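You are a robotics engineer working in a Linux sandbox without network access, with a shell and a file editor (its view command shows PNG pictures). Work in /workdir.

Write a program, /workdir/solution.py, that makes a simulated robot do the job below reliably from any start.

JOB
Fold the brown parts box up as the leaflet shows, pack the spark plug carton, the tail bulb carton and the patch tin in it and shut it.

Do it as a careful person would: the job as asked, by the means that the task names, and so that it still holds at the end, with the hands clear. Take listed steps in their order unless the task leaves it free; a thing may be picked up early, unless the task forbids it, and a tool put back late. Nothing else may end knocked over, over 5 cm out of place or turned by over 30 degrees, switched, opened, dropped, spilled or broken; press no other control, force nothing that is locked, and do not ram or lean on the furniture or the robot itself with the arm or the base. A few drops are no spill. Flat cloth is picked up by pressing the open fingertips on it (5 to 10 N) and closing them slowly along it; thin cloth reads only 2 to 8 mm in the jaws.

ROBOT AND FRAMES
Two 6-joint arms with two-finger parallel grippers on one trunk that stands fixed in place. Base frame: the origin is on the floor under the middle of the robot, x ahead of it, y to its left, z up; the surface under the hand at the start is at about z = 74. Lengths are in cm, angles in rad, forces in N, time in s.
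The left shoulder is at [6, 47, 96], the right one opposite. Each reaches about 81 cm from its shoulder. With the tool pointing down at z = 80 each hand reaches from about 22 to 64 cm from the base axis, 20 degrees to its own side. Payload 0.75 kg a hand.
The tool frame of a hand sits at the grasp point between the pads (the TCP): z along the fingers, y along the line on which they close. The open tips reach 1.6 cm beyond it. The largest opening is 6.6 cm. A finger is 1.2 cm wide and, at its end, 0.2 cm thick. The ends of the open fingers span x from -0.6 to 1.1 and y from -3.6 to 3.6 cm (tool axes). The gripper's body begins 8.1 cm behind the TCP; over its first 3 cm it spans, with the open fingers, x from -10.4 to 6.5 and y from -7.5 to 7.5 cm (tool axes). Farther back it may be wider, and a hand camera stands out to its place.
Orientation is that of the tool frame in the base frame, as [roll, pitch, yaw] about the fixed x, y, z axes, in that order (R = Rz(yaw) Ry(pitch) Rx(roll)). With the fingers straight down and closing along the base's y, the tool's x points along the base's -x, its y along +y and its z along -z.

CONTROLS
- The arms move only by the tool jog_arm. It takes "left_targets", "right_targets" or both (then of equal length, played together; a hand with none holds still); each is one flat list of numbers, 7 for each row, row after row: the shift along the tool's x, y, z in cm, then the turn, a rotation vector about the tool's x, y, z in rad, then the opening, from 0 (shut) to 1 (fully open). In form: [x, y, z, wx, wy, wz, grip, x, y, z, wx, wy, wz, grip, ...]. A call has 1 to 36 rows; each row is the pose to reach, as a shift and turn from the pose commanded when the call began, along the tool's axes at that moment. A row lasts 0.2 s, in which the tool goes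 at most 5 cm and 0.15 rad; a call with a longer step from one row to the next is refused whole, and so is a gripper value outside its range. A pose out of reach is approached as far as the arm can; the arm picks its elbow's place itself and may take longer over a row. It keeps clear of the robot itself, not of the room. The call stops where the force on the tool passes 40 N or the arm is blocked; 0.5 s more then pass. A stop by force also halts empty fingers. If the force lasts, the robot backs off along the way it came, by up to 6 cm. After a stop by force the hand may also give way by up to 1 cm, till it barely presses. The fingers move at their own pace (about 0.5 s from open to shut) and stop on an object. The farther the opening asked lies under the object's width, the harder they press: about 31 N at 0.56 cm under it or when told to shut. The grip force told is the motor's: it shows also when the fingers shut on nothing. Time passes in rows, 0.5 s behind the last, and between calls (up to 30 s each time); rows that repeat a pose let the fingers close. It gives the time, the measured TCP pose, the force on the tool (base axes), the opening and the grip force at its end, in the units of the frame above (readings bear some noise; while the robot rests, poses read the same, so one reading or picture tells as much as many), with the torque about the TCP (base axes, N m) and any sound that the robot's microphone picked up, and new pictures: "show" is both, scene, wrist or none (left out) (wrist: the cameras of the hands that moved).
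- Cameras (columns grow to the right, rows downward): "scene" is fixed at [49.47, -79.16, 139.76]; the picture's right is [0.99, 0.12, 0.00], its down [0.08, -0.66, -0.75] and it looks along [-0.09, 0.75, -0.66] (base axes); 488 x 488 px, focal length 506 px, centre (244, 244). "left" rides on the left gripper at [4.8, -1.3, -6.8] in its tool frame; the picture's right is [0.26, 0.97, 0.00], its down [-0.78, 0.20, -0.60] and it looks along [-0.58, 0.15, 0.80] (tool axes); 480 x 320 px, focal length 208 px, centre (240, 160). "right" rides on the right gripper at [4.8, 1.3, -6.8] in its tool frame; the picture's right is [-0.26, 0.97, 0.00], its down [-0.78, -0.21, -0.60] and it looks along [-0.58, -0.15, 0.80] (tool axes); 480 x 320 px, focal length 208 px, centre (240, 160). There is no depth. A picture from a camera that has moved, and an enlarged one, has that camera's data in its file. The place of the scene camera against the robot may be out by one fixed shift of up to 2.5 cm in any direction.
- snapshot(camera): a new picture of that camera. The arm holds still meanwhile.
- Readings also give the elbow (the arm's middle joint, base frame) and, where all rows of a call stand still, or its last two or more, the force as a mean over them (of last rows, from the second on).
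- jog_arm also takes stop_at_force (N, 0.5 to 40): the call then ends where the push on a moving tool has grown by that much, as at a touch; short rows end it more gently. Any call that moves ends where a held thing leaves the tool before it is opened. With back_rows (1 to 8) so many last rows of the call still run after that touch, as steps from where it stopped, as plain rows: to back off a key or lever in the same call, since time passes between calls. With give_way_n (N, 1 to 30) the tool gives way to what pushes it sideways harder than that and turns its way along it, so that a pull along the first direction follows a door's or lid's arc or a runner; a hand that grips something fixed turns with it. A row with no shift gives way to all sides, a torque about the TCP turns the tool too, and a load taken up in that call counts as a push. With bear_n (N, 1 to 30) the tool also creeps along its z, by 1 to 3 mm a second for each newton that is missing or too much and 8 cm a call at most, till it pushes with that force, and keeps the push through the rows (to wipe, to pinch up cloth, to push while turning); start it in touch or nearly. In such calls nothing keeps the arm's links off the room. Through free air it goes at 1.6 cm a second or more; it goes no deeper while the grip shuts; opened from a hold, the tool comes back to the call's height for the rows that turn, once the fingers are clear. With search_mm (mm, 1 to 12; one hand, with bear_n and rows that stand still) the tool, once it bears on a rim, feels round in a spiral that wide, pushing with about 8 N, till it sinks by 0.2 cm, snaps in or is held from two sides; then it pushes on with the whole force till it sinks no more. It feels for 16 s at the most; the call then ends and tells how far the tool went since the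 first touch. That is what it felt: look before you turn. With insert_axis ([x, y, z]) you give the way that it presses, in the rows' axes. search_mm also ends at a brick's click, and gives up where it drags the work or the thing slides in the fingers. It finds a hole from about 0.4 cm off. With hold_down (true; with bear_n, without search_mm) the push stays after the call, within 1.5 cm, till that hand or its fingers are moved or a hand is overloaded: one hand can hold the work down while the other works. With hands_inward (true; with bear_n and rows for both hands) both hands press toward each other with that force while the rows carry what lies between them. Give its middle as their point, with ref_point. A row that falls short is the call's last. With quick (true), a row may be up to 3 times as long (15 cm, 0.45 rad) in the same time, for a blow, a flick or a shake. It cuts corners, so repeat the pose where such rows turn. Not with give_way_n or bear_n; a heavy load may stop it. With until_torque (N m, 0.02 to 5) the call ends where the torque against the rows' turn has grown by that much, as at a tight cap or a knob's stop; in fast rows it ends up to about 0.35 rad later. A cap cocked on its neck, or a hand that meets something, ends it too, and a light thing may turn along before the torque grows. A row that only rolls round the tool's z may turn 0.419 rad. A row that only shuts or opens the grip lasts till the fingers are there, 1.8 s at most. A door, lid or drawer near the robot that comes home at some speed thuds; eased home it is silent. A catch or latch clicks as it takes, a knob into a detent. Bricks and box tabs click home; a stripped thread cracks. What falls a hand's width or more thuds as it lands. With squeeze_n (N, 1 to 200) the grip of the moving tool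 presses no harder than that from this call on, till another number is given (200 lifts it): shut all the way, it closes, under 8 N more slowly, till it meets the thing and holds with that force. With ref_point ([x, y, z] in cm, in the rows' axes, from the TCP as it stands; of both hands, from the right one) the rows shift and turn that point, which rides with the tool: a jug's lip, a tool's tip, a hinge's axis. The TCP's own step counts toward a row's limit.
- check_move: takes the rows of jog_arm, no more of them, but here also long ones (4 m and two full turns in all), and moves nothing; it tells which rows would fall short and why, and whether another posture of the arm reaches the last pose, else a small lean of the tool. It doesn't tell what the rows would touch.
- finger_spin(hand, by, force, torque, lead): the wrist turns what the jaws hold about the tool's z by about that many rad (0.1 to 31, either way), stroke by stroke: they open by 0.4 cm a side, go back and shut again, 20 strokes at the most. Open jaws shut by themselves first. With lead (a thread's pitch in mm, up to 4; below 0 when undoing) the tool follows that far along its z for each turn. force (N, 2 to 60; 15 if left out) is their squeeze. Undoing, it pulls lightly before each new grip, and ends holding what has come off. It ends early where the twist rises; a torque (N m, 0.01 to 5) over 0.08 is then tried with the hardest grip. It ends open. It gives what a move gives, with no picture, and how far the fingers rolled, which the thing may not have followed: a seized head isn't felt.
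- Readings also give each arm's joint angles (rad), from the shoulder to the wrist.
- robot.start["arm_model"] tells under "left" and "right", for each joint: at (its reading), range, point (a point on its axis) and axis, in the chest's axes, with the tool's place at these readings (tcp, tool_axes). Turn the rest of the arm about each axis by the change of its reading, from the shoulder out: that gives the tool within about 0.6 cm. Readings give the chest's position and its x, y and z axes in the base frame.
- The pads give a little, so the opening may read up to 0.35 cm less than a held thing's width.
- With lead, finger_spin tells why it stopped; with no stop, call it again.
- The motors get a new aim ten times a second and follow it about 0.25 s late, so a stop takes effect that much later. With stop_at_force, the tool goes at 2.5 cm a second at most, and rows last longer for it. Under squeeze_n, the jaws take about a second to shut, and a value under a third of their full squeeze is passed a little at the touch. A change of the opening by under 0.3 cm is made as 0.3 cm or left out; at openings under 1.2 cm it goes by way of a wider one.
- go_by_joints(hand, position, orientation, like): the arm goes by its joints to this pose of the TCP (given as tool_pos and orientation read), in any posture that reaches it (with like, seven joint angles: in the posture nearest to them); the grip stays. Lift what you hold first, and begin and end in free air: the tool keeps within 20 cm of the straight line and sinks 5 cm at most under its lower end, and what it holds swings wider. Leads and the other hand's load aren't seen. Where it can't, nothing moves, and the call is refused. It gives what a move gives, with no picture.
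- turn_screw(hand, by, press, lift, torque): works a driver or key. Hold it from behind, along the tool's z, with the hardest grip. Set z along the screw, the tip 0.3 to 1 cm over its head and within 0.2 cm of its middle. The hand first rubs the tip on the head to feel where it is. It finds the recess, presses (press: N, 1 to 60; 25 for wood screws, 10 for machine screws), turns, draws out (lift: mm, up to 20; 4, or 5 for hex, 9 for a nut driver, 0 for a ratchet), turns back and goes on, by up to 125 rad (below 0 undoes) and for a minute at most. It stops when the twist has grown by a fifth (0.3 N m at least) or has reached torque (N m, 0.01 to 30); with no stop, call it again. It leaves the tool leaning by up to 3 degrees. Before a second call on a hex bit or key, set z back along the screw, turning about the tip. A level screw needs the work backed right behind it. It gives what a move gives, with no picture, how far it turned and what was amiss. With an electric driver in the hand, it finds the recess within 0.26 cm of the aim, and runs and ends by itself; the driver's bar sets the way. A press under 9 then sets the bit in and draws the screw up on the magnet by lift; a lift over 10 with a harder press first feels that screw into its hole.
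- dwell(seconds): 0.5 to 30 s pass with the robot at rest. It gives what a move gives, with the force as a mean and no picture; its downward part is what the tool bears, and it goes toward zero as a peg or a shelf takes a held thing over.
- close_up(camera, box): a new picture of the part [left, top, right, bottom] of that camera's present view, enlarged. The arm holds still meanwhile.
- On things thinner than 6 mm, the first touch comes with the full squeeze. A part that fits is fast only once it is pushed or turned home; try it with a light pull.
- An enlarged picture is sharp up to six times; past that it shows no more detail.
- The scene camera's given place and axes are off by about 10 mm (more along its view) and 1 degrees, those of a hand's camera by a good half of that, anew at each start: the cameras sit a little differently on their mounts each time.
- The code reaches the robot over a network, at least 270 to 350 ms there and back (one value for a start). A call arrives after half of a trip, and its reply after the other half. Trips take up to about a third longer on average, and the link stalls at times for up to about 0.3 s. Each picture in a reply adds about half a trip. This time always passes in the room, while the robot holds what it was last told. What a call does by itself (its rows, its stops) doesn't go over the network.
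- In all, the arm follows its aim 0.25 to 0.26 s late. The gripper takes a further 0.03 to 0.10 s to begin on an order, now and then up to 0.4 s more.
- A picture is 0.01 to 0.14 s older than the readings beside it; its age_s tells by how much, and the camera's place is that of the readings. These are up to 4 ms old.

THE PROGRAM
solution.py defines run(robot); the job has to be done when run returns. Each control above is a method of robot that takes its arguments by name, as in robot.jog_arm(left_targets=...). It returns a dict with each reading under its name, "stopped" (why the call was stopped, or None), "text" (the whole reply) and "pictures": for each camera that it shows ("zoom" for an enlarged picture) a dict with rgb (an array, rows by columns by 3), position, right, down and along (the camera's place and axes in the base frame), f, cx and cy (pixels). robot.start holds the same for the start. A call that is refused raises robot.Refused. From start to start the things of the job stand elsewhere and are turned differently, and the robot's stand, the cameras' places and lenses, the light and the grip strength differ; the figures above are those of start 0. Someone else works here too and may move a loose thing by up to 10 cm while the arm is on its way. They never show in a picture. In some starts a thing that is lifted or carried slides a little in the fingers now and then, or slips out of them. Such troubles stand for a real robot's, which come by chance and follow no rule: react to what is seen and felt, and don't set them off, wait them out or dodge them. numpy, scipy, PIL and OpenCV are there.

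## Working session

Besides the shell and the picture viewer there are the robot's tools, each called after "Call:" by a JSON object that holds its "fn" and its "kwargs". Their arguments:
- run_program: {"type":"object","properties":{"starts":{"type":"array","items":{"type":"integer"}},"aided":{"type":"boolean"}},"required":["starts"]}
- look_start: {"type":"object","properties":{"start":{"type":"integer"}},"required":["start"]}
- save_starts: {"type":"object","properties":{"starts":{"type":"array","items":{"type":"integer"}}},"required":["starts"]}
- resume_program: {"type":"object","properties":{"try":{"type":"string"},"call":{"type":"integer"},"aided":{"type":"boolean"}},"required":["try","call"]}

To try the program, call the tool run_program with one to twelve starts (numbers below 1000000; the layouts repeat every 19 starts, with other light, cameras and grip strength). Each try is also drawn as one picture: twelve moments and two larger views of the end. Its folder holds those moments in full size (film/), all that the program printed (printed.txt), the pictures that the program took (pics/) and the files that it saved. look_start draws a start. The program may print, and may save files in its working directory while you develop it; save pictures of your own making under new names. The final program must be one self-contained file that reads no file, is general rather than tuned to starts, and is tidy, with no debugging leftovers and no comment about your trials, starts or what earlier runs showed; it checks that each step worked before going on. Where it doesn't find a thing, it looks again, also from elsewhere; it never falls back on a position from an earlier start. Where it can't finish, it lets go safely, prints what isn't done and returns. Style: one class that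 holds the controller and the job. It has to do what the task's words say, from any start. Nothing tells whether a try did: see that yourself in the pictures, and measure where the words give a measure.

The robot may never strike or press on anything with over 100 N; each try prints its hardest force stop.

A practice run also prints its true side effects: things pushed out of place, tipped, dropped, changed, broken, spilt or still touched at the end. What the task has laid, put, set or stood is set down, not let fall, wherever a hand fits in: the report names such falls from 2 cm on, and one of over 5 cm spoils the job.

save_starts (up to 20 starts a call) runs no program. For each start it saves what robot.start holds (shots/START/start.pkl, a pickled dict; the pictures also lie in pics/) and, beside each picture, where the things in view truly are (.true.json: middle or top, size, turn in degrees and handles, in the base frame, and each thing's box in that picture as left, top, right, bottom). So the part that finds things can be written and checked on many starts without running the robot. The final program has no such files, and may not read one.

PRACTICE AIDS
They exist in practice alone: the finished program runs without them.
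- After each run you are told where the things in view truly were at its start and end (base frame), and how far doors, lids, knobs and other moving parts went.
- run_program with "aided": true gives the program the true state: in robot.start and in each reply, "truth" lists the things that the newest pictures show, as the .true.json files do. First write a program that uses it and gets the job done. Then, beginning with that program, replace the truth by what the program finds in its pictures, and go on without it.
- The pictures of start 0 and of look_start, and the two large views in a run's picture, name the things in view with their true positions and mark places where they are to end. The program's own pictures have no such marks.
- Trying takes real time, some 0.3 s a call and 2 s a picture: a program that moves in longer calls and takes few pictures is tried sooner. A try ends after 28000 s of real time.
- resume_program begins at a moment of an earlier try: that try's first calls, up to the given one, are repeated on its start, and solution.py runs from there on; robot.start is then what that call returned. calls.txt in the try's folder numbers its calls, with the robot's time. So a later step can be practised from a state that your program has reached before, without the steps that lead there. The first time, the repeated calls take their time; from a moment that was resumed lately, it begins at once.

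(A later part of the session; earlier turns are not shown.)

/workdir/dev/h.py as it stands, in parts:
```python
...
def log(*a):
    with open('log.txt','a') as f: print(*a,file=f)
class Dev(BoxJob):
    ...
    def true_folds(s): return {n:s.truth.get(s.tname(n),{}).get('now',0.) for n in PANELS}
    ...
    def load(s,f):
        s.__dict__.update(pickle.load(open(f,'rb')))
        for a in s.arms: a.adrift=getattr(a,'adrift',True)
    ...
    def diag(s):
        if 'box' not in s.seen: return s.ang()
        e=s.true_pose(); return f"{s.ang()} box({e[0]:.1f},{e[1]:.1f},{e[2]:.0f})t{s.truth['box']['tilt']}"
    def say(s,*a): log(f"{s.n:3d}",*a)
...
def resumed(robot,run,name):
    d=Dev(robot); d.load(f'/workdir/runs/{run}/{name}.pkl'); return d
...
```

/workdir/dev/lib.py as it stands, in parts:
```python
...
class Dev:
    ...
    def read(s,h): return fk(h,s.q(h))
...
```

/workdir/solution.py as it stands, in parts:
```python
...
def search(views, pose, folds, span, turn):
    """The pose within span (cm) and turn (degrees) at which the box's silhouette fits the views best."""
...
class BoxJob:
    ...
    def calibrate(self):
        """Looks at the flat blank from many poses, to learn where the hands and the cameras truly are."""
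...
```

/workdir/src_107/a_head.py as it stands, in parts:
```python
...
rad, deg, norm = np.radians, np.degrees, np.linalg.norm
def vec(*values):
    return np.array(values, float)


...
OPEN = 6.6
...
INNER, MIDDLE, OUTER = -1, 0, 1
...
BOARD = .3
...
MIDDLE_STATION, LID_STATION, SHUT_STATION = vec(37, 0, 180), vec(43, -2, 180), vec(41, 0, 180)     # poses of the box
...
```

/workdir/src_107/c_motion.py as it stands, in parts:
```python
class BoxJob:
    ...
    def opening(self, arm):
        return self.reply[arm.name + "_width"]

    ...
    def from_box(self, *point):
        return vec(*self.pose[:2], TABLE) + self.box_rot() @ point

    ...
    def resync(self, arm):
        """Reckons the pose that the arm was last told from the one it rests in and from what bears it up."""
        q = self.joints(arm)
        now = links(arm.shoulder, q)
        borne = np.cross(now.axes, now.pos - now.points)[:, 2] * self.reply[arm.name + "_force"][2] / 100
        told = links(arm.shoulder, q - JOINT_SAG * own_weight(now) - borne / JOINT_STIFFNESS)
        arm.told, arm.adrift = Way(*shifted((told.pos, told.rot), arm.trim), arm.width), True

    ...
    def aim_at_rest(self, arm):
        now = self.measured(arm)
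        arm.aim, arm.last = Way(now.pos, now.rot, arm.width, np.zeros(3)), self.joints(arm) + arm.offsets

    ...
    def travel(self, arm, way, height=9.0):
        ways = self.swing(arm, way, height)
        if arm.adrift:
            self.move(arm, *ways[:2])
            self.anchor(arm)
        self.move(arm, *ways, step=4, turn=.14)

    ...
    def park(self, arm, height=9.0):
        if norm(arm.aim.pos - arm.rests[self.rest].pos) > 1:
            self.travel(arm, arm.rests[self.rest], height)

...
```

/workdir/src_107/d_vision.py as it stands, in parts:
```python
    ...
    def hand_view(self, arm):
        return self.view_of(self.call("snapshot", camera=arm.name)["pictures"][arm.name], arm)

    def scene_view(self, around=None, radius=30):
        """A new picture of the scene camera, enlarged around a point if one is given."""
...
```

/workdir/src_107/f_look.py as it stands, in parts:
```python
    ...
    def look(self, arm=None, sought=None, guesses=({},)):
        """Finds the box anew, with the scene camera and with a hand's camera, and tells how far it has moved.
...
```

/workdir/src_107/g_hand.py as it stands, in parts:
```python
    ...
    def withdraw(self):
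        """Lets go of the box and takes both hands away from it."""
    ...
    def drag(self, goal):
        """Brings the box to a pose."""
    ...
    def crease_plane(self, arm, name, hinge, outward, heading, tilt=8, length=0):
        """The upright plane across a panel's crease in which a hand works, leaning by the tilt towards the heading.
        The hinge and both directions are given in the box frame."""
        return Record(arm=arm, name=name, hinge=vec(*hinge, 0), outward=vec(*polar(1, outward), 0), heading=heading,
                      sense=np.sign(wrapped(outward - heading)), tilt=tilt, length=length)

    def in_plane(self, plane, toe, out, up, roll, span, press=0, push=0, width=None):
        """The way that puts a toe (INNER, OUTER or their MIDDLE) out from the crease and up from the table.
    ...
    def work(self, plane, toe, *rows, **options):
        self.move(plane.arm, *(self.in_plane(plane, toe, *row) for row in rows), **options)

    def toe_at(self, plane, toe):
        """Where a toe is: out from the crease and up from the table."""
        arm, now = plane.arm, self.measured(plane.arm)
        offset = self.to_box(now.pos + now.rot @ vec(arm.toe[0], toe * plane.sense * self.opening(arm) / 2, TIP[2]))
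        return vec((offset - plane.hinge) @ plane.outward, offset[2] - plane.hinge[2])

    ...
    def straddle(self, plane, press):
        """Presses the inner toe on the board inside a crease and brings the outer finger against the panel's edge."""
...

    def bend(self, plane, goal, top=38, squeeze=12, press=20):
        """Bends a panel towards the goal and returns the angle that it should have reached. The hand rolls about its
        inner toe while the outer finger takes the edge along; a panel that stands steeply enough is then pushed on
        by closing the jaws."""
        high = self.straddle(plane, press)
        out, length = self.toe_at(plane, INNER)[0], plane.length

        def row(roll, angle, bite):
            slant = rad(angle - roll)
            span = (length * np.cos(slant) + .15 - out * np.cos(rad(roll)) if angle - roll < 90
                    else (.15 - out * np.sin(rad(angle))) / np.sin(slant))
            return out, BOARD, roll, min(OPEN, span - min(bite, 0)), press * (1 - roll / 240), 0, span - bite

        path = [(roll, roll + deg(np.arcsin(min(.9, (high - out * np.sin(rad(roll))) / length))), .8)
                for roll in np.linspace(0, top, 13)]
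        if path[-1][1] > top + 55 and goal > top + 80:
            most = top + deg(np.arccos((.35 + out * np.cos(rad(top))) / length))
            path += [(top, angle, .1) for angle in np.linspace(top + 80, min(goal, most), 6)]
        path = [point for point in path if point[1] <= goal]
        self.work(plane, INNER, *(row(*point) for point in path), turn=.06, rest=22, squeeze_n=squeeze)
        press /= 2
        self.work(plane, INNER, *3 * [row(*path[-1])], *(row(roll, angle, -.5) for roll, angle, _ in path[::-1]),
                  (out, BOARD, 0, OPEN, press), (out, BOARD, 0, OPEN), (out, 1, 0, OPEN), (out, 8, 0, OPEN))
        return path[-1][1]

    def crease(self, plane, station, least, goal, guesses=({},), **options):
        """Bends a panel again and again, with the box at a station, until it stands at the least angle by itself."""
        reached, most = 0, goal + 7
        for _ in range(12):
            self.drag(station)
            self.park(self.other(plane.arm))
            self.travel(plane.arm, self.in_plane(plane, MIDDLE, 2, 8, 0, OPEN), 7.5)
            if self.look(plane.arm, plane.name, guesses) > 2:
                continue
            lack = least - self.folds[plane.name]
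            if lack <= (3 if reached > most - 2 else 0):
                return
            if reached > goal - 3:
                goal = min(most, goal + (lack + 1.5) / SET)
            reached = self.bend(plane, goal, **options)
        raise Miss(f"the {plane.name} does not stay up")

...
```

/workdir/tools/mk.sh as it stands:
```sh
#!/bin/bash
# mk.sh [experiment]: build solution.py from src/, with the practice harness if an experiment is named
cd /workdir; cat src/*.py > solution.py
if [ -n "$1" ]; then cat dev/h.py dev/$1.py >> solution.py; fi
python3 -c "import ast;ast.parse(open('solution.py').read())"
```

```bash
cd /workdir; L=runs/109_start716/log.txt; f(){ sed -E 's/ +/ /g; s/(nfe|nbe|ffe|fbe|ns|fs)=[-0-9\/?]+ ?//g; s/\[ /[/g; s/ \]/]/g; s/(front|top|inner)=[-0-9\/?]+ ?//g; s/nw=9[0-9] //; s/box\(.*//' $1; }; echo near; f $L | awk '$1>=487 && $1<=556' | grep -E " 5.9 20.\]| 38\. " | cut -c1-130; echo far; f $L | awk '$1>=625 && $1<=797' | grep -E " 5.9 20.\]| 38\. " | cut -c1-130; echo other; for r in 608 615 623; do f runs/105_start$r/log.txt | awk '/== +fold_lid_flaps/{p=1} /== +raise_back/{p=0} p' | grep -E -A1 " 5.9 20.\]" | grep -v '^--' | cut -c1-130; done
```

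```text
near
493 r [1.48 0.15 -2.1 5.9 20.] in [-1.72 0.18] out [4.36 -0.08] w 6.09 sh 0.4 F [-2 1 23] 
494 r [-1.72 0.3 38. 5.61 16.83 0. 4.81] in [-1.66 0.22] out [2.25 3.11] w 4.86 sh 0.3 F [6 5 23] 
503 r [1.48 0.15 -2.1 5.9 20.] in [-1.82 0.19] out [4.29 -0.06] w 6.12 sh 0.1 F [-3 -1 21] 
504 r [-1.82 0.3 38. 5.68 16.83 0. 4.88] in [-1.73 0.32] out [2.23 3.25] w 4.93 sh 0.3 F [5 4 23] 
512 r [1.48 0.15 -2.1 5.9 20.] in [-1.58 0.12] out [4.33 -0.12] w 5.92 sh -0.1 F [-3 0 17] 
513 r [-1.58 0.3 38. 5.53 16.83 0. 4.73] in [-1.49 0.21] out [2.26 2.98] w 4.66 sh 0.2 F [5 2 20] 
521 r [1.48 0.15 -2.1 5.9 20.] in [-1.7 0.22] out [4.28 -0.04] w 5.98 sh -0.0 F [-2 1 20] 
522 r [-1.7 0.3 38. 5.6 16.83 0. 4.8] in [-1.6 0.28] out [2.24 3.14] w 4.79 sh 0.3 F [5 4 22] 
534 r [1.48 0.15 -2.7 5.9 20.] in [-1.22 0.25] out [4.8 -0.01] w 6.02 sh 0.4 F [1 1 24] 
535 r [-1.22 0.3 38. 5.29 16.83 0. 4.49] in [-1.09 0.34] out [2.51 3.02] w 4.49 sh 0.3 F [5 5 23] 
549 r [1.48 0.15 -2.7 5.9 20.] in [-1.5 0.22] out [4.48 -0.04] w 5.98 sh 0.3 F [0 0 25] 
550 r [-1.5 0.3 38. 5.47 16.83 0. 4.67] in [-0.9 0.32] out [2.89 3.25] w 4.79 sh 0.5 F [7 4 27] nw=50 
far
625 r [-1.44 0.3 38. 5.46 16.83 0. 4.66] in [-1.41 0.28] out [2.21 3.06] w 4.56 sh 0.2 F [-1 0 18] 
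635 r [1.48 0.15 -2.1 5.9 20.] in [-1.96 0.21] out [4.32 -0.07] w 6.29 sh 0.1 F [8 3 26] 
636 r [-1.96 0.3 38. 5.78 16.83 0. 4.98] in [-1.91 0.36] out [1.97 3.35] w 4.9 sh 0.2 F [4 2 25] 
644 r [1.47 0.15 -2.6 5.9 20.] in [-1.64 0.18] out [4.45 -0.12] w 6.09 sh 0.6 F [4 2 23] 
645 r [-1.64 0.3 38. 5.58 16.83 0. 4.78] in [-1.65 0.23] out [2.14 3.16] w 4.79 sh 0.2 F [3 3 24] 
653 r [1.47 0.15 -2.6 5.9 20.] in [-1.66 0.28] out [4.49 0.] w 6.15 sh 0.3 F [-1 0 24] 
654 r [-1.66 0.3 38. 5.6 16.83 0. 4.8] in [-1.72 0.29] out [1.91 3.06] w 4.56 sh 0.2 F [2 1 20] 
668 r [1.47 0.15 -2.7 5.9 20.] in [-1.68 0.21] out [4.4 -0.09] w 6.09 sh 0.7 F [3 1 22] 
669 r [-1.68 0.3 38. 5.62 16.83 0. 4.82] in [-1.77 0.27] out [2.1 3.21] w 4.86 sh 0.2 F [3 1 20] 
677 r [1.47 0.15 -2.6 5.9 20.] in [-1.81 0.16] out [4.37 -0.13] w 6.19 sh 0.5 F [4 1 21] 
678 r [-1.81 0.3 38. 5.7 16.83 0. 4.9] in [-1.79 0.33] out [1.96 3.2] w 4.73 sh 0.2 F [2 1 18] 
685 r [1.48 0.15 -2.6 5.9 20.] in [-1.81 0.13] out [4.38 -0.17] w 6.19 sh 0.4 F [5 3 22] 
686 r [-1.81 0.3 38. 5.68 16.83 0. 4.88] in [-1.78 0.33] out [1.99 3.24] w 4.76 sh 0.2 F [2 1 20] 
694 r [1.47 0.15 -2.6 5.9 20.] in [-1.6 0.26] out [4.48 -0.02] w 6.09 sh 0.5 F [0 0 23] 
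695 r [-1.6 0.3 38. 5.56 16.83 0. 4.76] in [-1.69 0.27] out [2.02 3.09] w 4.66 sh 0.3 F [0 0 19] 
704 r [1.47 0.15 -2.6 5.9 20.] in [-1.67 0.18] out [4.41 -0.11] w 6.09 sh 0.7 F [4 3 21] 
705 r [-1.67 0.3 38. 5.61 16.83 0. 4.81] in [-1.71 0.33] out [2.13 3.27] w 4.83 sh 0.3 F [-2 -1 16] 
729 r [1.47 0.15 -2.7 5.9 20.] in [-1.61 0.21] out [4.43 -0.07] w 6.05 sh 0.4 F [0 0 21] 
730 r [-1.61 0.3 38. 5.57 16.83 0. 4.77] in [-1.74 0.29] out [2.04 3.17] w 4.76 sh 0.3 F [0 -1 16] 
739 r [1.47 0.15 -2.6 5.9 20.] in [-1.78 0.24] out [4.33 -0.06] w 6.12 sh 0.6 F [5 2 22] 
740 r [-1.78 0.3 38. 5.68 16.83 0. 4.88] in [-1.78 0.3] out [1.97 3.18] w 4.73 sh 0.2 F [2 1 20] 
753 r [1.48 0.15 -2.7 5.9 20.] in [-1.52 0.27] out [4.49 -0.01] w 6.02 sh 0.3 F [2 1 22] 
754 r [-1.52 0.3 38. 5.5 16.83 0. 4.7] in [-1.61 0.28] out [2.12 3.13] w 4.69 sh 0.3 F [1 0 18] 
767 r [1.47 0.15 -2.7 5.9 20.] in [-1.7 0.25] out [4.39 -0.04] w 6.09 sh 0.6 F [4 1 22] 
768 r [-1.7 0.3 38. 5.63 16.83 0. 4.83] in [-1.71 0.29] out [1.95 3.1] w 4.62 sh 0.2 F [1 -1 20] 
779 r [1.48 0.15 -2.9 5.9 20.] in [-1.6 0.21] out [4.44 -0.08] w 6.05 sh 0.7 F [2 1 21] 
780 r [-1.6 0.3 38. 5.55 16.83 0. 4.75] in [-1.65 0.32] out [1.96 3.1] w 4.56 sh 0.4 F [-4 -2 16] fw=4 
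790 r [1.5 0.15 -2.1 5.9 20.] in [-1.68 0.2] out [4.44 -0.07] w 6.12 sh 0.2 F [4 2 22] fw=5 
792 r [-1.68 0.3 38. 5.5 16.83 0. 4.7] in [-1.21 0.29] out [2.44 3.12] w 4.62 sh 0.6 F [-5 0 10] fw=26 
other
485 r [1.45 0.15 -2.7 5.9 20.] in [-1.46 0.18] out [4.48 -0.09] w 5.95 sh 0.2 F [-2 -2 16] 
486 r [-1.46 0.3 38. 5.5 16.83 0. 4.7] in [-1.03 0.36] out [2.82 3.32] w 4.86 sh 0.6 F [9 7 24] nw=51 
521 r [1.45 0.15 -2.7 5.9 20.] in [-1.54 0.12] out [4.49 -0.16] w 6.03 sh 0.8 F [1 0 19] 
522 STOPPED stopped in row 18 (right hand): the held thing left the tool; the comm [[-0.1, -0.4, 0.0], [0.6, -0.2, 2.7]]
579 r [1.61 0.15 -2.4 5.9 20.] in [-1.63 0.19] out [4.39 -0.07] w 6.03 sh -0.0 F [-3 -3 16] fw=95 
580 r [-1.63 0.3 38. 5.7 16.83 0. 4.9] in [-1.28 0.32] out [2.73 3.41] w 5.07 sh 0.5 F [10 6 24] flap=54 fw=95 
454 r [1.48 0.15 -2.4 5.9 20.] in [-1.79 0.18] out [4.39 -0.07] w 6.19 sh -0.0 F [-2 -1 19] 
455 r [-1.79 0.3 38. 5.66 16.83 0. 4.86] in [-1.65 0.26] out [2.56 3.5] w 5.31 sh 0.5 F [8 7 28] nw=56 
491 r [1.46 0.15 -2.4 5.9 20.] in [-1.8 0.25] out [4.38 -0.02] w 6.18 sh 0.2 F [1 1 23] 
492 STOPPED stopped in row 17 (right hand): the held thing left the tool; the comm [[0.1, 0.1, -0.4], [-0.1, -0.2, -0.4]]
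502 r [1.5 0.15 -2.6 5.9 20.] in [-1.56 0.18] out [4.41 -0.1] w 5.97 sh 0.6 F [6 2 21] fw=23 
503 r [-1.56 0.3 38. 5.42 16.83 0. 4.62] in [-1.25 0.33] out [2.26 3.03] w 4.42 sh 0.5 F [-5 -1 16] fw=34 
546 r [1.61 0.15 -2.1 5.9 20.] in [-1.59 0.18] out [4.38 -0.07] w 5.98 sh -0.0 F [-2 -1 20] fw=95 
547 r [-1.59 0.3 38. 5.68 16.83 0. 4.88] in [-1.29 0.31] out [2.72 3.38] w 5.05 sh 0.5 F [5 4 25] flap=53 fw=95 
406 r [1.48 0.15 -2.6 5.9 20.] in [-1.53 0.18] out [4.5 -0.08] w 6.04 sh 0.3 F [-5 -4 14] 
407 r [-1.53 0.3 38. 5.49 16.83 0. 4.69] in [-1.45 0.24] out [2.64 3.4] w 5.17 sh 0.5 F [9 8 25] nw=55 
437 r [1.48 0.15 -2.6 5.9 20.] in [-1.63 0.27] out [4.41 -0.02] w 6.04 sh 0.6 F [6 2 21] 
438 r [-1.63 0.3 38. 5.56 16.83 0. 4.76] in [-1.31 0.37] out [2.53 3.35] w 4.86 sh 0.5 F [-7 -2 15] fw=50 
483 r [1.6 0.15 -2.1 5.9 20.] in [-1.64 0.1] out [4.35 -0.11] w 6.0 sh 0.0 F [-1 -3 23] fw=95 
484 r [-1.64 0.3 38. 5.73 16.83 0. 4.93] in [-1.58 0.34] out [2.58 3.47] w 5.21 sh 0.3 F [10 5 25] flap=54 fw=95 
```

```bash
cd /workdir; python3 - <<'E'
import re,collections,pickle,sys,types,glob
import numpy as np
np.set_printoptions(precision=2,suppress=True,linewidth=200)
c=collections.Counter(re.findall(r"look \('([a-z ]+)',\)",open('runs/109_start716/log.txt').read())); print(c)
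import solution
sys.modules['solmod']=types.ModuleType('solmod'); sys.modules['solmod'].Way=solution.Way
for f in ['runs/109_start716']+sorted(glob.glob('runs/105_*')):
    s=pickle.load(open(f+'/calibrate.pkl','rb'))
    print(f[5:],[np.degrees(a.offsets) for a in s['arms']])
E
sed -n 154,186p solution.py; sed -n 1184,1190p solution.py
```

```text
Counter({'far wing': 21, 'near wing': 11, 'near side': 8, 'far side': 8, 'back': 5, 'flap': 3, 'inner': 2, 'lid': 2, 'near front ear': 1, 'far front ear': 1, 'near back ear': 1, 'far back ear': 1, 'front': 1})
109_start716 [array([-1.29,  0.37, -0.52,  3.56,  0.33,  0.04]), array([-0.1 , -0.13,  0.39,  1.17, -1.2 , -2.4 ])]
105_start608 [array([ 1.05, -0.3 , -0.06, -4.8 , -1.03,  1.18]), array([-0.37, -0.21,  0.31, -0.44,  0.55, -3.62])]
105_start609 [array([-0.44,  0.11,  0.13,  3.55,  1.53,  4.66]), array([ 2.85,  0.47, -0.63, -3.77, -2.39, -3.06])]
105_start615 [array([ 0.7 , -0.24,  0.34, -1.2 , -0.25, -1.28]), array([ 0.74,  0.37, -0.55, -1.25, -1.3 ,  0.15])]
105_start623 [array([-1.44, -0.21,  0.39,  1.98, -2.4 , -3.22]), array([-3.64, -0.13,  0.13,  7.12,  2.43, -2.36])]
105_start625 [array([-0.61,  0.03, -0.19,  0.2 , -1.42, -0.53]), array([-1.03, -0.28,  0.05,  1.73,  0.53,  3.9 ])]
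105_start626 [array([-1.24, -0.15,  0.35,  4.12, -0.07,  0.76]), array([-0.06, -0.63,  0.33,  1.99, -1.27,  1.83])]
105_start629 [array([-0.91, -0.45,  0.78,  1.3 , -1.4 , -3.11]), array([-1.64, -0.38,  0.51,  3.4 ,  1.33,  2.49])]
105_start630 [array([ 0.83, -0.02, -0.01, -1.94,  0.45, -2.08]), array([ 1.25,  0.01, -0.14, -1.9 , -1.43,  0.91])]
105_start631 [array([-0.12,  0.15, -0.42, -0.48, -2.26,  1.3 ]), array([ 0.35,  0.26, -0.1 , -1.8 , -1.4 , -0.94])]
105_start632 [array([-1.21,  0.17, -0.16,  1.52, -1.52, -6.6 ]), array([-0.24, -0.2 ,  0.14, -0.89,  1.41,  0.99])]
105_start637 [array([-0.35, -0.41,  0.75,  1.03,  0.01,  1.26]), array([-0.98, -0.57,  0.67,  2.94,  0.77,  0.17])]
105_start639 [array([ 0.36, -0.3 ,  0.1 , -1.32,  0.23, -1.64]), array([ 0.51, -0.18,  0.3 , -1.08, -0.45, -0.14])]
def blank_panels():
    """The flat blank: each panel with its parent, its crease and its outline, anticlockwise."""
    def whole(*half):
        return [*half, *((-x, y) for x, y in half[::-1])]

    panels = {
        "floor": (None, (0, 0), (0, 1), whole((9.65, -7.65), (9.65, 7.65))),
        "front": ("floor", (0, -7.65), (0, -1), whole((9.72, -12.85), (9.72, -7.65))),
        "top": ("front", (0, -12.78), (0, -1), whole((9.33, -13.44), (9.33, -12.78))),
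        "inner": ("top", (0, -13.44), (0, -1), whole((8.98, -18.35), (9.3, -13.44))),
        "back": ("floor", (0, 7.65), (0, 1), whole((9.62, 7.65), (9.62, 12.75))),
        "lid": ("back", (0, 12.75), (0, 1), whole((9.23, 12.75), (9.23, 27.1))),
        "flap": ("lid", (0, 27.05), (0, 1), whole((8.72, 27.05), (7.57, 31.45))),
    }
    halves = {
        "side": ("floor", (9.65, 0), (1, 0), [(9.65, -7.3), (14.72, -7.3), (14.72, 7.3), (9.65, 7.3)]),
        "front ear": ("side", (0, -7.3), (0, -1),
                      [(9.95, -13.25), (13.5, -13.25), (14.5, -11.25), (14.5, -7.3), (9.95, -7.3)]),
        "back ear": ("side", (0, 7.3), (0, 1), [(9.95, 7.3), (14.5, 7.3), (14.5, 11.25), (13.5, 13.25), (9.95, 13.25)]),
        "wing": ("lid", (9.2, 0), (1, 0), [(9.2, 13.35), (10.6, 13.85), (11.8, 14.95), (12.7, 16.5), (13.47, 18.2),
                                           (13.47, 24.8), (9.2, 26.4)]),
        "tab": ("inner", (0, -18.35), (0, -1), [(3.75, -18.68), (6.8, -18.68), (7, -18.35), (3.58, -18.35)]),
    }
    for hand, sign in (("near", 1), ("far", -1)):
        for name, (parent, hinge, outward, outline) in halves.items():
            panels[f"{hand} {name}"] = (f"{hand} side" if parent == "side" else parent, vec(*hinge) * (sign, 1),
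                                        vec(*outward) * (sign, 1), (np.array(outline) * (sign, 1))[::sign])
    return {name: Panel(parent, vec(*hinge, BOARD / 2), vec(*outward, 0), np.array(outline, float))
            for name, (parent, hinge, outward, outline) in panels.items()}


PANELS = blank_panels()

    def fold_sides(self):
        for hand, sign, pose, tilt in 2 * (("near", 1, vec(45, 7, 180), 15), ("far", -1, vec(38.5, 11, 180), 5)):
            plane = self.crease_plane(self.front_arm, f"{hand} side", (SIDE * sign, -3), 90 - 90 * sign, 90, tilt, WALL)
            splayed = [{f"{hand} {end} ear": angle for end in ("front", "back")} for angle in (0, -10, -22)]
            if self.folds[plane.name] < 82.5:
                self.crease(plane, pose, 86, 149, splayed)
```

```bash
cd /workdir; cat > dev/x6.py <<'E'
def setup(robot):
    d=resumed(robot,'109_start716','fold_front'); d.reply=robot.start; d.n=589
    d.pose=vec(43.4,-1.7,179.9); d.folds['near wing']=92
    for a in d.arms: a.width=d.opening(a); d.resync(a); d.aim_at_rest(a)
    return d
def run(robot):
    d=setup(robot); arm=d.lid_arm
    for k in range(2):
        plane=d.crease_plane(arm,'far wing',(-9.2,21.5),180,-90,-4,4.27)
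        d.travel(arm,d.in_plane(plane,MIDDLE,2,8,0,OPEN),7.5); d.look(arm,'far wing')
        press=20; high=d.straddle(plane,press); out,length=d.toe_at(plane,INNER)[0],plane.length
        d.say('grip',d.reply[arm.name+'_finger_force'])
        def row(roll,angle,bite):
            slant=rad(angle-roll); span=length*np.cos(slant)+.15-out*np.cos(rad(roll))
            return out,BOARD,roll,min(OPEN,span-min(bite,0)),press*(1-roll/240),0,span-bite
        def pic():
            d.scene_view(d.from_box(-12,21.5,1),6); d.hand_view(arm)
        pic()
        for roll in (0,1.5,3,4.5,6):
            d.work(plane,INNER,row(roll,roll+deg(np.arcsin(-out*np.sin(rad(roll))/length)),.8),rest=2,squeeze_n=12); d.say('grip',d.reply[arm.name+'_finger_force'],d.true_folds()['far wing']); 
            if k==0: pic()
        d.work(plane,INNER,(out,BOARD,0,OPEN,10),(out,BOARD,0,OPEN),(out,1,0,OPEN),(out,8,0,OPEN))
    print(open('log.txt').read())
E
tools/mk.sh x6
```

```text
(no output)
```

Call:
{"fn": "resume_program", "kwargs": {"try": "109_start716", "call": 589, "aided": true}}

```text
start 716: the program ran to its end; ended at 1508 s after 47 calls; force stops 0; side effects: none; picture: runs/110_start716/film.png
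truly, at the start (base frame, cm): brown parts box middle [45.4, 19.5, 74.1], turned 152.0 degrees; spark plug carton middle [53.9, 46.3, 75.2], turned 87.0 degrees; brown parts box inside top [45.3, 19.4, 74.3], turned 152.0 degrees; tail bulb carton middle [39.5, 42.8, 75.3], turned -116.0 degrees; patch tin middle [43.4, -30.0, 75.0], turned -143.0 degrees; brown parts box right lid wing middle [26.1, 6.7, 74.1], turned to 0.0 degrees (shut 90.0, open 0.0); brown parts box lid middle [36.2, 1.9, 74.1], turned to 0.0 degrees (shut 90.0, open 0.0); brown parts box lid flap middle [31.9, -6.3, 74.1], turned to 0.0 degrees (shut 90.0, open 0.0); brown parts box right back ear middle [29.9, 16.2, 74.1], turned to 0.0 degrees (shut 90.0, open 0.0); brown parts box back wall middle [40.7, 10.5, 74.1], turned to -0.0 degrees (shut 90.0, open 0.0); brown parts box left lid wing middle [45.9, -3.6, 74.1], turned to 0.0 degrees (shut 90.0, open 0.0); brown parts box left back ear middle [51.5, 4.9, 74.1], turned to 0.0 degrees (shut 90.0, open 0.0); brown parts box right side middle [34.6, 25.2, 74.1], turned to 0.0 degrees (shut 90.0, open 0.0); brown parts box right front ear middle [39.3, 34.3, 74.1], turned to -0.0 degrees (shut 90.0, open 0.0); brown parts box inner wall middle [52.8, 33.7, 74.1], turned to -0.0 degrees (shut 90.0, open 0.0); brown parts box wall top middle [51.5, 31.2, 74.1], turned to -0.0 degrees (shut 90.0, open 0.0)
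truly, at the end (base frame, cm): brown parts box middle [43.5, -1.9, 74.2], turned -180.0 degrees; spark plug carton middle [53.9, 46.3, 75.2], turned 87.0 degrees; brown parts box inside top [43.5, -2.0, 74.3], turned -180.0 degrees; tail bulb carton middle [39.5, 42.8, 75.3], turned -116.0 degrees; patch tin middle [43.9, -47.2, 75.0], turned 179.0 degrees; brown parts box left lid wing middle [54.6, -22.1, 74.2], turned to 0.5 degrees (shut 90.0, open 0.0); brown parts box lid middle [43.5, -21.8, 74.1], turned to 0.0 degrees (shut 90.0, open 0.0); brown parts box left back ear middle [50.3, -9.3, 76.8], turned to 87.4 degrees (shut 90.0, open 0.0); brown parts box lid flap middle [43.5, -31.1, 74.2], turned to 0.3 degrees (shut 90.0, open 0.0); brown parts box back wall middle [43.5, -12.1, 74.2], turned to -0.0 degrees (shut 90.0, open 0.0); brown parts box right lid wing middle [34.4, -22.1, 76.1], turned to 94.8 degrees (shut 90.0, open 0.0); brown parts box left side middle [53.2, -1.9, 76.7], turned to 88.8 degrees (shut 90.0, open 0.0); brown parts box right back ear middle [36.7, -9.3, 76.7], turned to 87.5 degrees (shut 90.0, open 0.0); brown parts box left front ear middle [50.2, 5.5, 76.8], turned to 89.6 degrees (shut 90.0, open 0.0); brown parts box right side middle [33.8, -1.9, 76.7], turned to 89.8 degrees (shut 90.0, open 0.0); brown parts box wall top middle [43.5, 5.5, 79.3], turned to 80.7 degrees (shut 90.0, open 0.0)
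truly, parts that move: brown parts box right lid wing turns from 90 (shut) to 0 (open) degrees: 0 at the start, 0 to 162.9 on the way, 94.8 at the end; brown parts box lid turns from 90 (shut) to 0 (open) degrees: 0 at the start, -0.1 to 1.2 on the way, 0 at the end; brown parts box lid flap turns from 90 (shut) to 0 (open) degrees: 0 at the start, 0 to 0.3 on the way, 0.3 at the end; brown parts box right back ear turns from 90 (shut) to 0 (open) degrees: 0 at the start, -38.1 to 151 on the way, 87.5 at the end; brown parts box back wall turns from 90 (shut) to 0 (open) degrees: -0 at the start, -1.6 to 0.4 on the way, -0 at the end; brown parts box left lid wing turns from 90 (shut) to 0 (open) degrees: 0 at the start, 0 to 11.1 on the way, 0.5 at the end; brown parts box left back ear turns from 90 (shut) to 0 (open) degrees: 0 at the start, -26.6 to 150.9 on the way, 87.4 at the end; brown parts box right side turns from 90 (shut) to 0 (open) degrees: 0 at the start, 0 to 149.3 on the way, 89.8 at the end
9,180)t0
603 grip 4.9
606     r [-1.54  0.3   0.    5.96 20.    0.    5.16] in [-1.51  0.23] out [4.47 0.24] w 5.98 sh -0.1 F [ 2  1 27] nw=95 fw=4 box(43.4,-1.9,180)t0
606 grip 10.1 4.1
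609     r [-1.54  0.3   1.5   5.95 19.88  0.    5.15] in [-1.5   0.31] out [4.47 0.45] w 5.98 sh -0.1 F [ 0 -1 26] nw=95 fw=6 box(43.4,-1.9,180)t0
609 grip 9.8 5.8
612     r [-1.54  0.3   3.    5.95 19.75  0.    5.15] in [-1.47  0.29] out [4.47 0.61] w 5.95 sh -0.2 F [ 0  1 24] nw=95 fw=8 box(43.4,-1.9,180)t0
612 grip 10.1 8.0
615     r [-1.54  0.3   4.5   5.95 19.62  0.    5.15] in [-1.52  0.29] out [4.41 0.76] w 5.95 sh -0.2 F [-1 -1 24] nw=95 fw=10 box(43.4,-1.9,180)t0
615 grip 9.7 9.6
618     r [-1.54  0.3   6.    5.94 19.5   0.    5.14] in [-1.49  0.31] out [4.4  0.92] w 5.92 sh -0.1 F [ 1  0 23] nw=95 fw=11 box(43.4,-1.9,180)t0
618 grip 9.7 11.1
621     r [-1.54  8.    0.    6.6 ] in [-1.68  7.99] out [4.92 7.96] w 6.6 sh 0.6 F [-3 -1 -2] nw=95 box(43.4,-1.9,180)t0
624 look ('far wing',) moved 0.1 pose [ 43.5  -1.7 179.9] err [ 0.1   0.24 -0.08] share 1.00 [161] front=94/90 top=91/81 inner=90/98 ns=91/90 nfe=88/90 nbe=88/88 nw=92/95 fs=90/89 ffe=88/90 fbe=88/87
625     r [ 1.37  1.21 -2.6   6.6 ] in [-2.23  1.25] out [4.36 0.91] w 6.6 sh 0.4 F [4 2 0] nw=95 box(43.4,-1.9,180)t0
627     r [ 1.37  0.15 -2.6   6.6  20.  ] in [-1.77  0.21] out [ 4.82 -0.07] w 6.6 sh 0.3 F [-2 -1 25] nw=95 box(43.4,-1.9,180)t0
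628     r [ 1.47  0.15 -2.6   5.9  20.  ] in [-1.56  0.16] out [ 4.52 -0.14] w 6.09 sh 0.4 F [ 4  2 23] nw=95 box(43.5,-1.9,180)t0
628 grip 6.6
631     r [-1.56  0.3   0.    5.98 20.    0.    5.18] in [-1.58  0.1 ] out [4.47 0.09] w 6.05 sh -0.2 F [ 2  0 25] nw=95 fw=4 box(43.5,-1.9,180)t0
631 grip 9.9 3.8
632     r [-1.56  0.3   1.5   5.98 19.88  0.    5.18] in [-1.58  0.2 ] out [4.46 0.37] w 6.05 sh -0.0 F [ 2  1 24] nw=95 fw=6 box(43.5,-1.9,180)t0
632 grip 9.2 6.1
633     r [-1.56  0.3   3.    5.98 19.75  0.    5.18] in [-1.51  0.17] out [4.5  0.44] w 6.02 sh -0.2 F [ 1  0 24] nw=95 fw=7 box(43.5,-1.9,180)t0
633 grip 9.8 7.4
634     r [-1.56  0.3   4.5   5.98 19.62  0.    5.18] in [-1.61  0.13] out [4.39 0.59] w 6.02 sh -0.2 F [ 0 -1 24] nw=95 fw=9 box(43.5,-1.9,180)t0
634 grip 9.5 9.4
635     r [-1.56  0.3   6.    5.97 19.5   0.    5.17] in [-1.49  0.2 ] out [3.79 0.68] w 5.3 sh -0.1 F [ 6  3 28] nw=95 box(43.6,-1.9,180)t0
635 grip 2.6 0.5
636     r [-1.56  8.    0.    6.6 ] in [-1.3   8.19] out [5.26 8.2 ] w 6.56 sh 0.8 F [ 0  0 -2] nw=95 box(43.5,-1.9,180)t0
```

```bash
cd /workdir; cp sol_107.py solution.py; diff -r src src_107 && echo "src = validated"; ls runs | tail -3; ls runs/110_start716/pics | grep png | tr '\n' ' '; head -8 runs/110_start716/log.txt | cut -c1-170
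```

```text
src = validated
108_start723
109_start716
110_start716
650_right.png 654_zoom.png 655_right.png 665_zoom.png 666_right.png 668_zoom.png 669_right.png 671_zoom.png 672_right.png 674_zoom.png 675_right.png 677_zoom.png 678_right.png 680_zoom.png 681_right.png 685_zoom.png 686_right.png 691_zoom.png 692_right.png 591 anchor r before [ 0.2  0.1 -0.1] [ 0.3 -0.6 -0.2] trim [-0.9 -0.2  0.4] after [ 0.   0.1 -0.2] 
594 look ('far wing',) moved 0.0 pose [ 43.4  -1.7 179.9] err [ 0.11  0.13 -0.12] share 1.00 [164] front=94/90 top=90/81 inner=90/98 ns=91/90 nfe=88/90 nbe=88/88 nw=92/95
595     r [ 1.38  1.28 -2.6   6.6 ] in [-1.81  1.69] out [4.75 1.46] w 6.56 sh 0.3 F [0 0 0] nw=95 box(43.3,-1.8,180)t0
597     r [ 1.38  0.15 -2.6   6.6  20.  ] in [-2.    0.15] out [ 4.52 -0.15] w 6.53 sh 0.8 F [ 6  2 26] nw=95 box(43.3,-1.8,180)t0
598     r [ 1.38  0.15 -2.1   6.6  20.  ] in [-2.05  0.16] out [ 4.51 -0.11] w 6.56 sh -0.1 F [-3 -1 25] nw=95 box(43.3,-1.8,180)t0
599     r [ 1.38  0.15 -2.9   6.6  20.  ] in [-1.91  0.23] out [ 4.57 -0.08] w 6.49 sh 1.0 F [ 6  2 23] nw=95 box(43.3,-1.8,180)t0
600     r [ 1.38  0.15 -2.4   6.6  20.  ] in [-1.94  0.23] out [ 4.54 -0.06] w 6.49 sh 0.8 F [ 1  1 24] nw=95 box(43.3,-1.8,180)t0
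601     r [ 1.38  0.15 -1.9   6.6  20.  ] in [-1.97  0.16] out [ 4.58 -0.11] w 6.56 sh -0.0 F [-3 -2 25] nw=95 box(43.3,-1.8,180)t0
```

```bash
cd /workdir; cat > dev/x7.py <<'E'
OPT=dict(squeeze=18)
def run(robot):
    d=resumed(robot,'109_start716','fold_front'); d.reply=robot.start; d.n=473; arm=d.lid_arm; d.verbose=False
    planes=[lambda:d.crease_plane(arm,'far wing',(-9.2,21.5),180,-90,-4,4.27),lambda:d.crease_plane(arm,'near wing',(9.2,21.5),0,-90,4,4.27),lambda:d.crease_plane(arm,'flap',(0,27.05),90,180,3,4.4)]
    for mk in planes:
        plane=mk(); res=[]
        for k in range(5):
            try:
                d.drag(LID_STATION); d.park(d.front_arm); d.travel(arm,d.in_plane(plane,MIDDLE,2,8,0,OPEN),7.5); d.look(arm,plane.name)
                d.bend(plane,100,**OPT)
            except Miss as e: res.append(str(e)); d.withdraw()
            a=d.true_folds()[plane.name]; res.append(round(a))
            if a>12: break
        print(plane.name,res,d.diag()[-30:])
E
tools/mk.sh x7
```

```text
(no output)
```

Call:
{"fn": "resume_program", "kwargs": {"try": "109_start716", "call": 473, "aided": true}}

```text
start 716: the program ran to its end; ended at 1310 s after 68 calls; force stops 0; side effects: none; picture: runs/111_start716/film.png
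truly, at the start (base frame, cm): brown parts box middle [45.4, 19.5, 74.1], turned 152.0 degrees; spark plug carton middle [53.9, 46.3, 75.2], turned 87.0 degrees; brown parts box inside top [45.3, 19.4, 74.3], turned 152.0 degrees; tail bulb carton middle [39.5, 42.8, 75.3], turned -116.0 degrees; patch tin middle [43.4, -30.0, 75.0], turned -143.0 degrees; brown parts box right lid wing middle [26.1, 6.7, 74.1], turned to 0.0 degrees (shut 90.0, open 0.0); brown parts box lid middle [36.2, 1.9, 74.1], turned to 0.0 degrees (shut 90.0, open 0.0); brown parts box lid flap middle [31.9, -6.3, 74.1], turned to 0.0 degrees (shut 90.0, open 0.0); brown parts box right back ear middle [29.9, 16.2, 74.1], turned to 0.0 degrees (shut 90.0, open 0.0); brown parts box back wall middle [40.7, 10.5, 74.1], turned to -0.0 degrees (shut 90.0, open 0.0); brown parts box left lid wing middle [45.9, -3.6, 74.1], turned to 0.0 degrees (shut 90.0, open 0.0); brown parts box left back ear middle [51.5, 4.9, 74.1], turned to 0.0 degrees (shut 90.0, open 0.0); brown parts box right side middle [34.6, 25.2, 74.1], turned to 0.0 degrees (shut 90.0, open 0.0); brown parts box right front ear middle [39.3, 34.3, 74.1], turned to -0.0 degrees (shut 90.0, open 0.0); brown parts box inner wall middle [52.8, 33.7, 74.1], turned to -0.0 degrees (shut 90.0, open 0.0); brown parts box wall top middle [51.5, 31.2, 74.1], turned to -0.0 degrees (shut 90.0, open 0.0)
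truly, at the end (base frame, cm): brown parts box middle [43.2, -1.8, 74.2], turned 177.0 degrees; spark plug carton middle [53.9, 46.3, 75.2], turned 87.0 degrees; brown parts box inside top [43.2, -1.9, 74.3], turned 177.0 degrees; tail bulb carton middle [39.5, 42.8, 75.3], turned -116.0 degrees; patch tin middle [43.9, -47.2, 75.0], turned 179.0 degrees; brown parts box lid flap middle [41.7, -30.7, 75.1], turned to 26.9 degrees (shut 90.0, open 0.0); brown parts box lid middle [42.1, -21.7, 74.1], turned to 0.0 degrees (shut 90.0, open 0.0); brown parts box left lid wing middle [53.0, -22.6, 75.1], turned to 29.3 degrees (shut 90.0, open 0.0); brown parts box right lid wing middle [31.2, -21.4, 75.0], turned to 25.6 degrees (shut 90.0, open 0.0); brown parts box back wall middle [42.6, -12.0, 74.2], turned to -0.0 degrees (shut 90.0, open 0.0); brown parts box left back ear middle [49.6, -9.6, 76.8], turned to 87.4 degrees (shut 90.0, open 0.0); brown parts box right back ear middle [36.0, -8.8, 76.7], turned to 87.5 degrees (shut 90.0, open 0.0); brown parts box left side middle [52.9, -2.3, 76.7], turned to 88.8 degrees (shut 90.0, open 0.0); brown parts box right side middle [33.5, -1.2, 76.7], turned to 89.8 degrees (shut 90.0, open 0.0); brown parts box wall top middle [43.6, 5.6, 79.3], turned to 80.6 degrees (shut 90.0, open 0.0); brown parts box inner wall middle [43.6, 5.2, 76.9], turned to 98.5 degrees (shut 90.0, open 0.0)
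truly, parts that move: brown parts box right lid wing turns from 90 (shut) to 0 (open) degrees: 0 at the start, 0 to 50.4 on the way, 25.6 at the end; brown parts box lid turns from 90 (shut) to 0 (open) degrees: 0 at the start, -0.1 to 1.2 on the way, 0 at the end; brown parts box lid flap turns from 90 (shut) to 0 (open) degrees: 0 at the start, 0 to 52.5 on the way, 26.9 at the end; brown parts box right back ear turns from 90 (shut) to 0 (open) degrees: 0 at the start, -38.1 to 151 on the way, 87.5 at the end; brown parts box back wall turns from 90 (shut) to 0 (open) degrees: -0 at the start, -1.6 to 0.4 on the way, -0 at the end; brown parts box left lid wing turns from 90 (shut) to 0 (open) degrees: 0 at the start, 0 to 56.4 on the way, 29.3 at the end; brown parts box left back ear turns from 90 (shut) to 0 (open) degrees: 0 at the start, -26.6 to 150.9 on the way, 87.4 at the end; brown parts box right side turns from 90 (shut) to 0 (open) degrees: 0 at the start, 0 to 149.3 on the way, 89.8 at the end
far wing [5, 29] fw=29 box(42.9,-2.0,177)t0
near wing [26] =26 fw=29 box(43.2,-1.9,177)t0
flap [27] =26 fw=29 box(43.2,-1.8,177)t0
```

```bash
cd /workdir; cp sol_107.py solution.py
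```

```text
(no output)
```

```bash
cd /workdir; grep -n -E "self\.(bend|crease)\(" src/*.py; sed -n 1235,1242p solution.py; sed -n 1286,1317p solution.py; python3 - <<'E'
import glob,re
for r in sorted(glob.glob('runs/105_*/log.txt'))+['runs/109_start716/log.txt']:
    out={}
    for l in open(r):
        m=re.search(r"look \('([a-z ]+)',\)",l)
        if m and m.group(1) in('near side','far side','near wing','far wing','flap'):
            n=m.group(1); s=''.join(w[0] for w in n.split()) if ' ' in n else n
            k=re.search(r'\b'+s+r'=(-?\d+)/(-?\d+)',l); out.setdefault(s,[]).append(int(k.group(2)) if k else 0)
    print(r.split('/')[1][-3:],' | '.join(f"{k} "+' '.join(map(str,v)) for k,v in out.items()))
E
```

```text
src/g_hand.py:162:            reached = self.bend(plane, goal, **options)
src/h_job.py:8:                self.crease(plane, pose, 86, 149, splayed)
src/h_job.py:122:                self.crease(edge, MIDDLE_STATION, 11, 41, top=40, squeeze=4)
src/h_job.py:141:            self.crease(plane, LID_STATION, 91, 160)
src/h_job.py:142:        self.crease(self.crease_plane(arm, "flap", (0, 27.05), 90, 180, 3, 4.4), LID_STATION, 44, 92)
    def raise_front(self, plane):
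        """Gets a fingertip under the lifted edge of the front and pushes the whole front upright once."""
        arc = [(*polar(9.2, angle) + (0, .15), -45, 3.5) for angle in (*range(10, 91, 10), 97, 97, 97, 80, 65, 50, 38)]
        self.work(plane, OUTER, (12.5, 2, -45, 3.5))
        self.settle(plane.arm)
        self.work(plane, OUTER, (11.8, .5, -42, 3.5), (9.7, .5, -42, 3.5), step=.7)
        self.work(plane, OUTER, *arc, (13, 4, -48, 3.5), step=1.2)

    def fold_front(self):
        """Stands the front wall up, rolls the inner wall over the ears and locks its tabs in the floor."""
        arm, holder = self.arms
        edge = self.crease_plane(arm, "inner", (0, -13.3), -90, 180, 8, 5.05)
        plane = self.crease_plane(arm, "front", (-.4, -FRONT), -90, 180, 2)
        guesses = [{"front": front, "top": top, "inner": inner}
                   for front, top, inner in ((90, 80, 100), (55, 55, 35), (52, 40, 65), (85, 75, 45))]
        for _ in range(6):
            self.look(arm, guesses=[{}, *guesses])
            if self.folds["front"] > 80 and self.folds["top"] + self.folds["inner"] > 150:
                self.press_wall()
                if self.clicks >= 2:
                    self.folds.update(front=90, top=90, inner=90)
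                    self.locked = True
                    return
                continue
            if self.folds["front"] < 25:
                self.crease(edge, MIDDLE_STATION, 11, 41, top=40, squeeze=4)
            self.drag(MIDDLE_STATION)
            self.travel(arm, self.in_plane(plane, OUTER, 13, 8, -25, 5), 12 if self.folds["front"] > 25 else 8)
            self.hold(holder, 0, 1, tool_rot(self.pose[2] + 180, 5, 30), 12)
            if self.folds["front"] < 25:
                self.raise_front(plane)
            self.look(arm, "front")
            if self.folds["front"] < 25:
                self.withdraw()
                continue
            self.roll_over(plane)
            self.seat_tabs(plane)
            self.folds.update(guesses[0])
        raise Miss("the front wall does not lock")

608 ns 0 20 29 40 77 84 88 | fs 0 10 17 33 50 71 83 88 | nw 0 26 49 91 | fw 0 18 34 86 95 | flap 0 27 40 56
609 ns 0 18 28 39 55 82 89 | fs 0 18 27 36 55 77 85 | nw 0 27 50 93 | fw 0 24 39 87 95 | flap 0 29 53 61
615 ns 0 21 32 41 78 86 88 | fs 0 4 18 29 36 54 78 87 | nw 0 30 54 94 | fw 0 23 33 84 95 | flap 0 27 48 58
623 ns 0 22 33 47 79 83 89 | fs 0 13 25 38 70 82 86 | nw 0 28 54 92 | fw 0 20 38 88 95 | flap 0 28 46
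625 ns 0 8 23 33 41 77 85 88 | fs 0 14 27 34 53 60 74 85 | nw 0 26 51 92 | fw 0 21 30 56 94 | flap 0 27 42 56
626 ns 0 26 41 79 85 | fs 0 0 7 26 33 51 80 86 | nw 0 35 91 | fw 0 12 27 48 90 | flap 0 25 50
629 ns 0 17 30 37 54 82 86 89 | fs 0 16 31 45 78 84 86 | nw 0 29 53 94 | fw 0 24 51 92 | flap 0 27 49
630 ns 0 21 34 50 81 86 | fs 0 17 27 36 54 80 85 | nw 0 27 47 91 | fw 0 22 39 86 94 | flap 0 27 51
631 ns 0 20 31 46 80 86 | fs 0 19 33 50 80 85 87 | nw 0 28 57 95 | fw 0 25 52 91 | flap 0 27 50
632 ns 0 17 31 50 82 87 | fs 0 0 18 20 33 52 80 88 | nw 0 27 44 90 | fw 0 23 38 86 90 | flap 0 27 54
637 ns 0 8 24 35 44 80 85 87 | fs 0 5 24 32 51 78 87 | nw 0 27 53 93 | fw 0 27 51 90 | flap 0 26 50 59 59
639 ns 0 22 36 55 83 88 | fs 0 0 21 32 38 56 80 87 | nw 0 29 54 93 | fw 0 24 44 88 94 | flap 0 27 47
716 ns 0 13 27 34 51 68 83 88 | fs 0 18 28 44 68 77 77 86 | nw 0 0 0 0 0 0 25 52 89 95 95 | fw 0 0 0 0 0 0 0 0 0 0 0 0 0 0 0 0 0 4 26 52 90 | flap 0 26 45
```

```bash
cd /workdir; python3 - <<'E'
p='src/g_hand.py'; s=open(p).read()
def sub(a,b):
    global s
    assert s.count(a)==1,a; s=s.replace(a,b)
sub('def bend(self, plane, goal, top=38, squeeze=12, press=20):','def bend(self, plane, goal, top, squeeze, press=20):')
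sub('''    def crease(self, plane, station, least, goal, guesses=({},), **options):
        """Bends a panel again and again, with the box at a station, until it stands at the least angle by itself."""
        reached, most = 0, goal + 7
''','''    def crease(self, plane, station, least, goal, guesses=({},), top=38, squeeze=12):
        """Bends a panel again and again, with the box at a station, until it stands at the least angle by itself.
        While its edge keeps slipping off the finger, the jaws squeeze harder."""
        reached, most, slips = 0, goal + 7, 0
''')
sub('''            reached = self.bend(plane, goal, **options)
''','''            slips = slips + 1 if reached and self.folds[plane.name] < 10 else 0
            reached = self.bend(plane, goal, top, squeeze * (1 + min(slips, 2) / 3))
''')
open(p,'w').write(s)
import glob,re,collections
print(collections.Counter(len(re.findall(r"look \('inner',\)",open(r).read())) for r in glob.glob('runs/09[5-9]_*/log.txt')+glob.glob('runs/10*/log.txt')))
E
diff -r src_107 src; tools/mk.sh x2
```

```text
Counter({3: 14, 4: 9, 2: 8, 0: 2, 5: 2, 7: 2, 6: 1})
diff -r src_107/g_hand.py src/g_hand.py
123c123
<     def bend(self, plane, goal, top=38, squeeze=12, press=20):
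---
>     def bend(self, plane, goal, top, squeeze, press=20):
148,150c148,151
<     def crease(self, plane, station, least, goal, guesses=({},), **options):
<         """Bends a panel again and again, with the box at a station, until it stands at the least angle by itself."""
<         reached, most = 0, goal + 7
---
>     def crease(self, plane, station, least, goal, guesses=({},), top=38, squeeze=12):
>         """Bends a panel again and again, with the box at a station, until it stands at the least angle by itself.
>         While its edge keeps slipping off the finger, the jaws squeeze harder."""
>         reached, most, slips = 0, goal + 7, 0
162c163,164
<             reached = self.bend(plane, goal, **options)
---
>             slips = slips + 1 if reached and self.folds[plane.name] < 10 else 0
>             reached = self.bend(plane, goal, top, squeeze * (1 + min(slips, 2) / 3))
```

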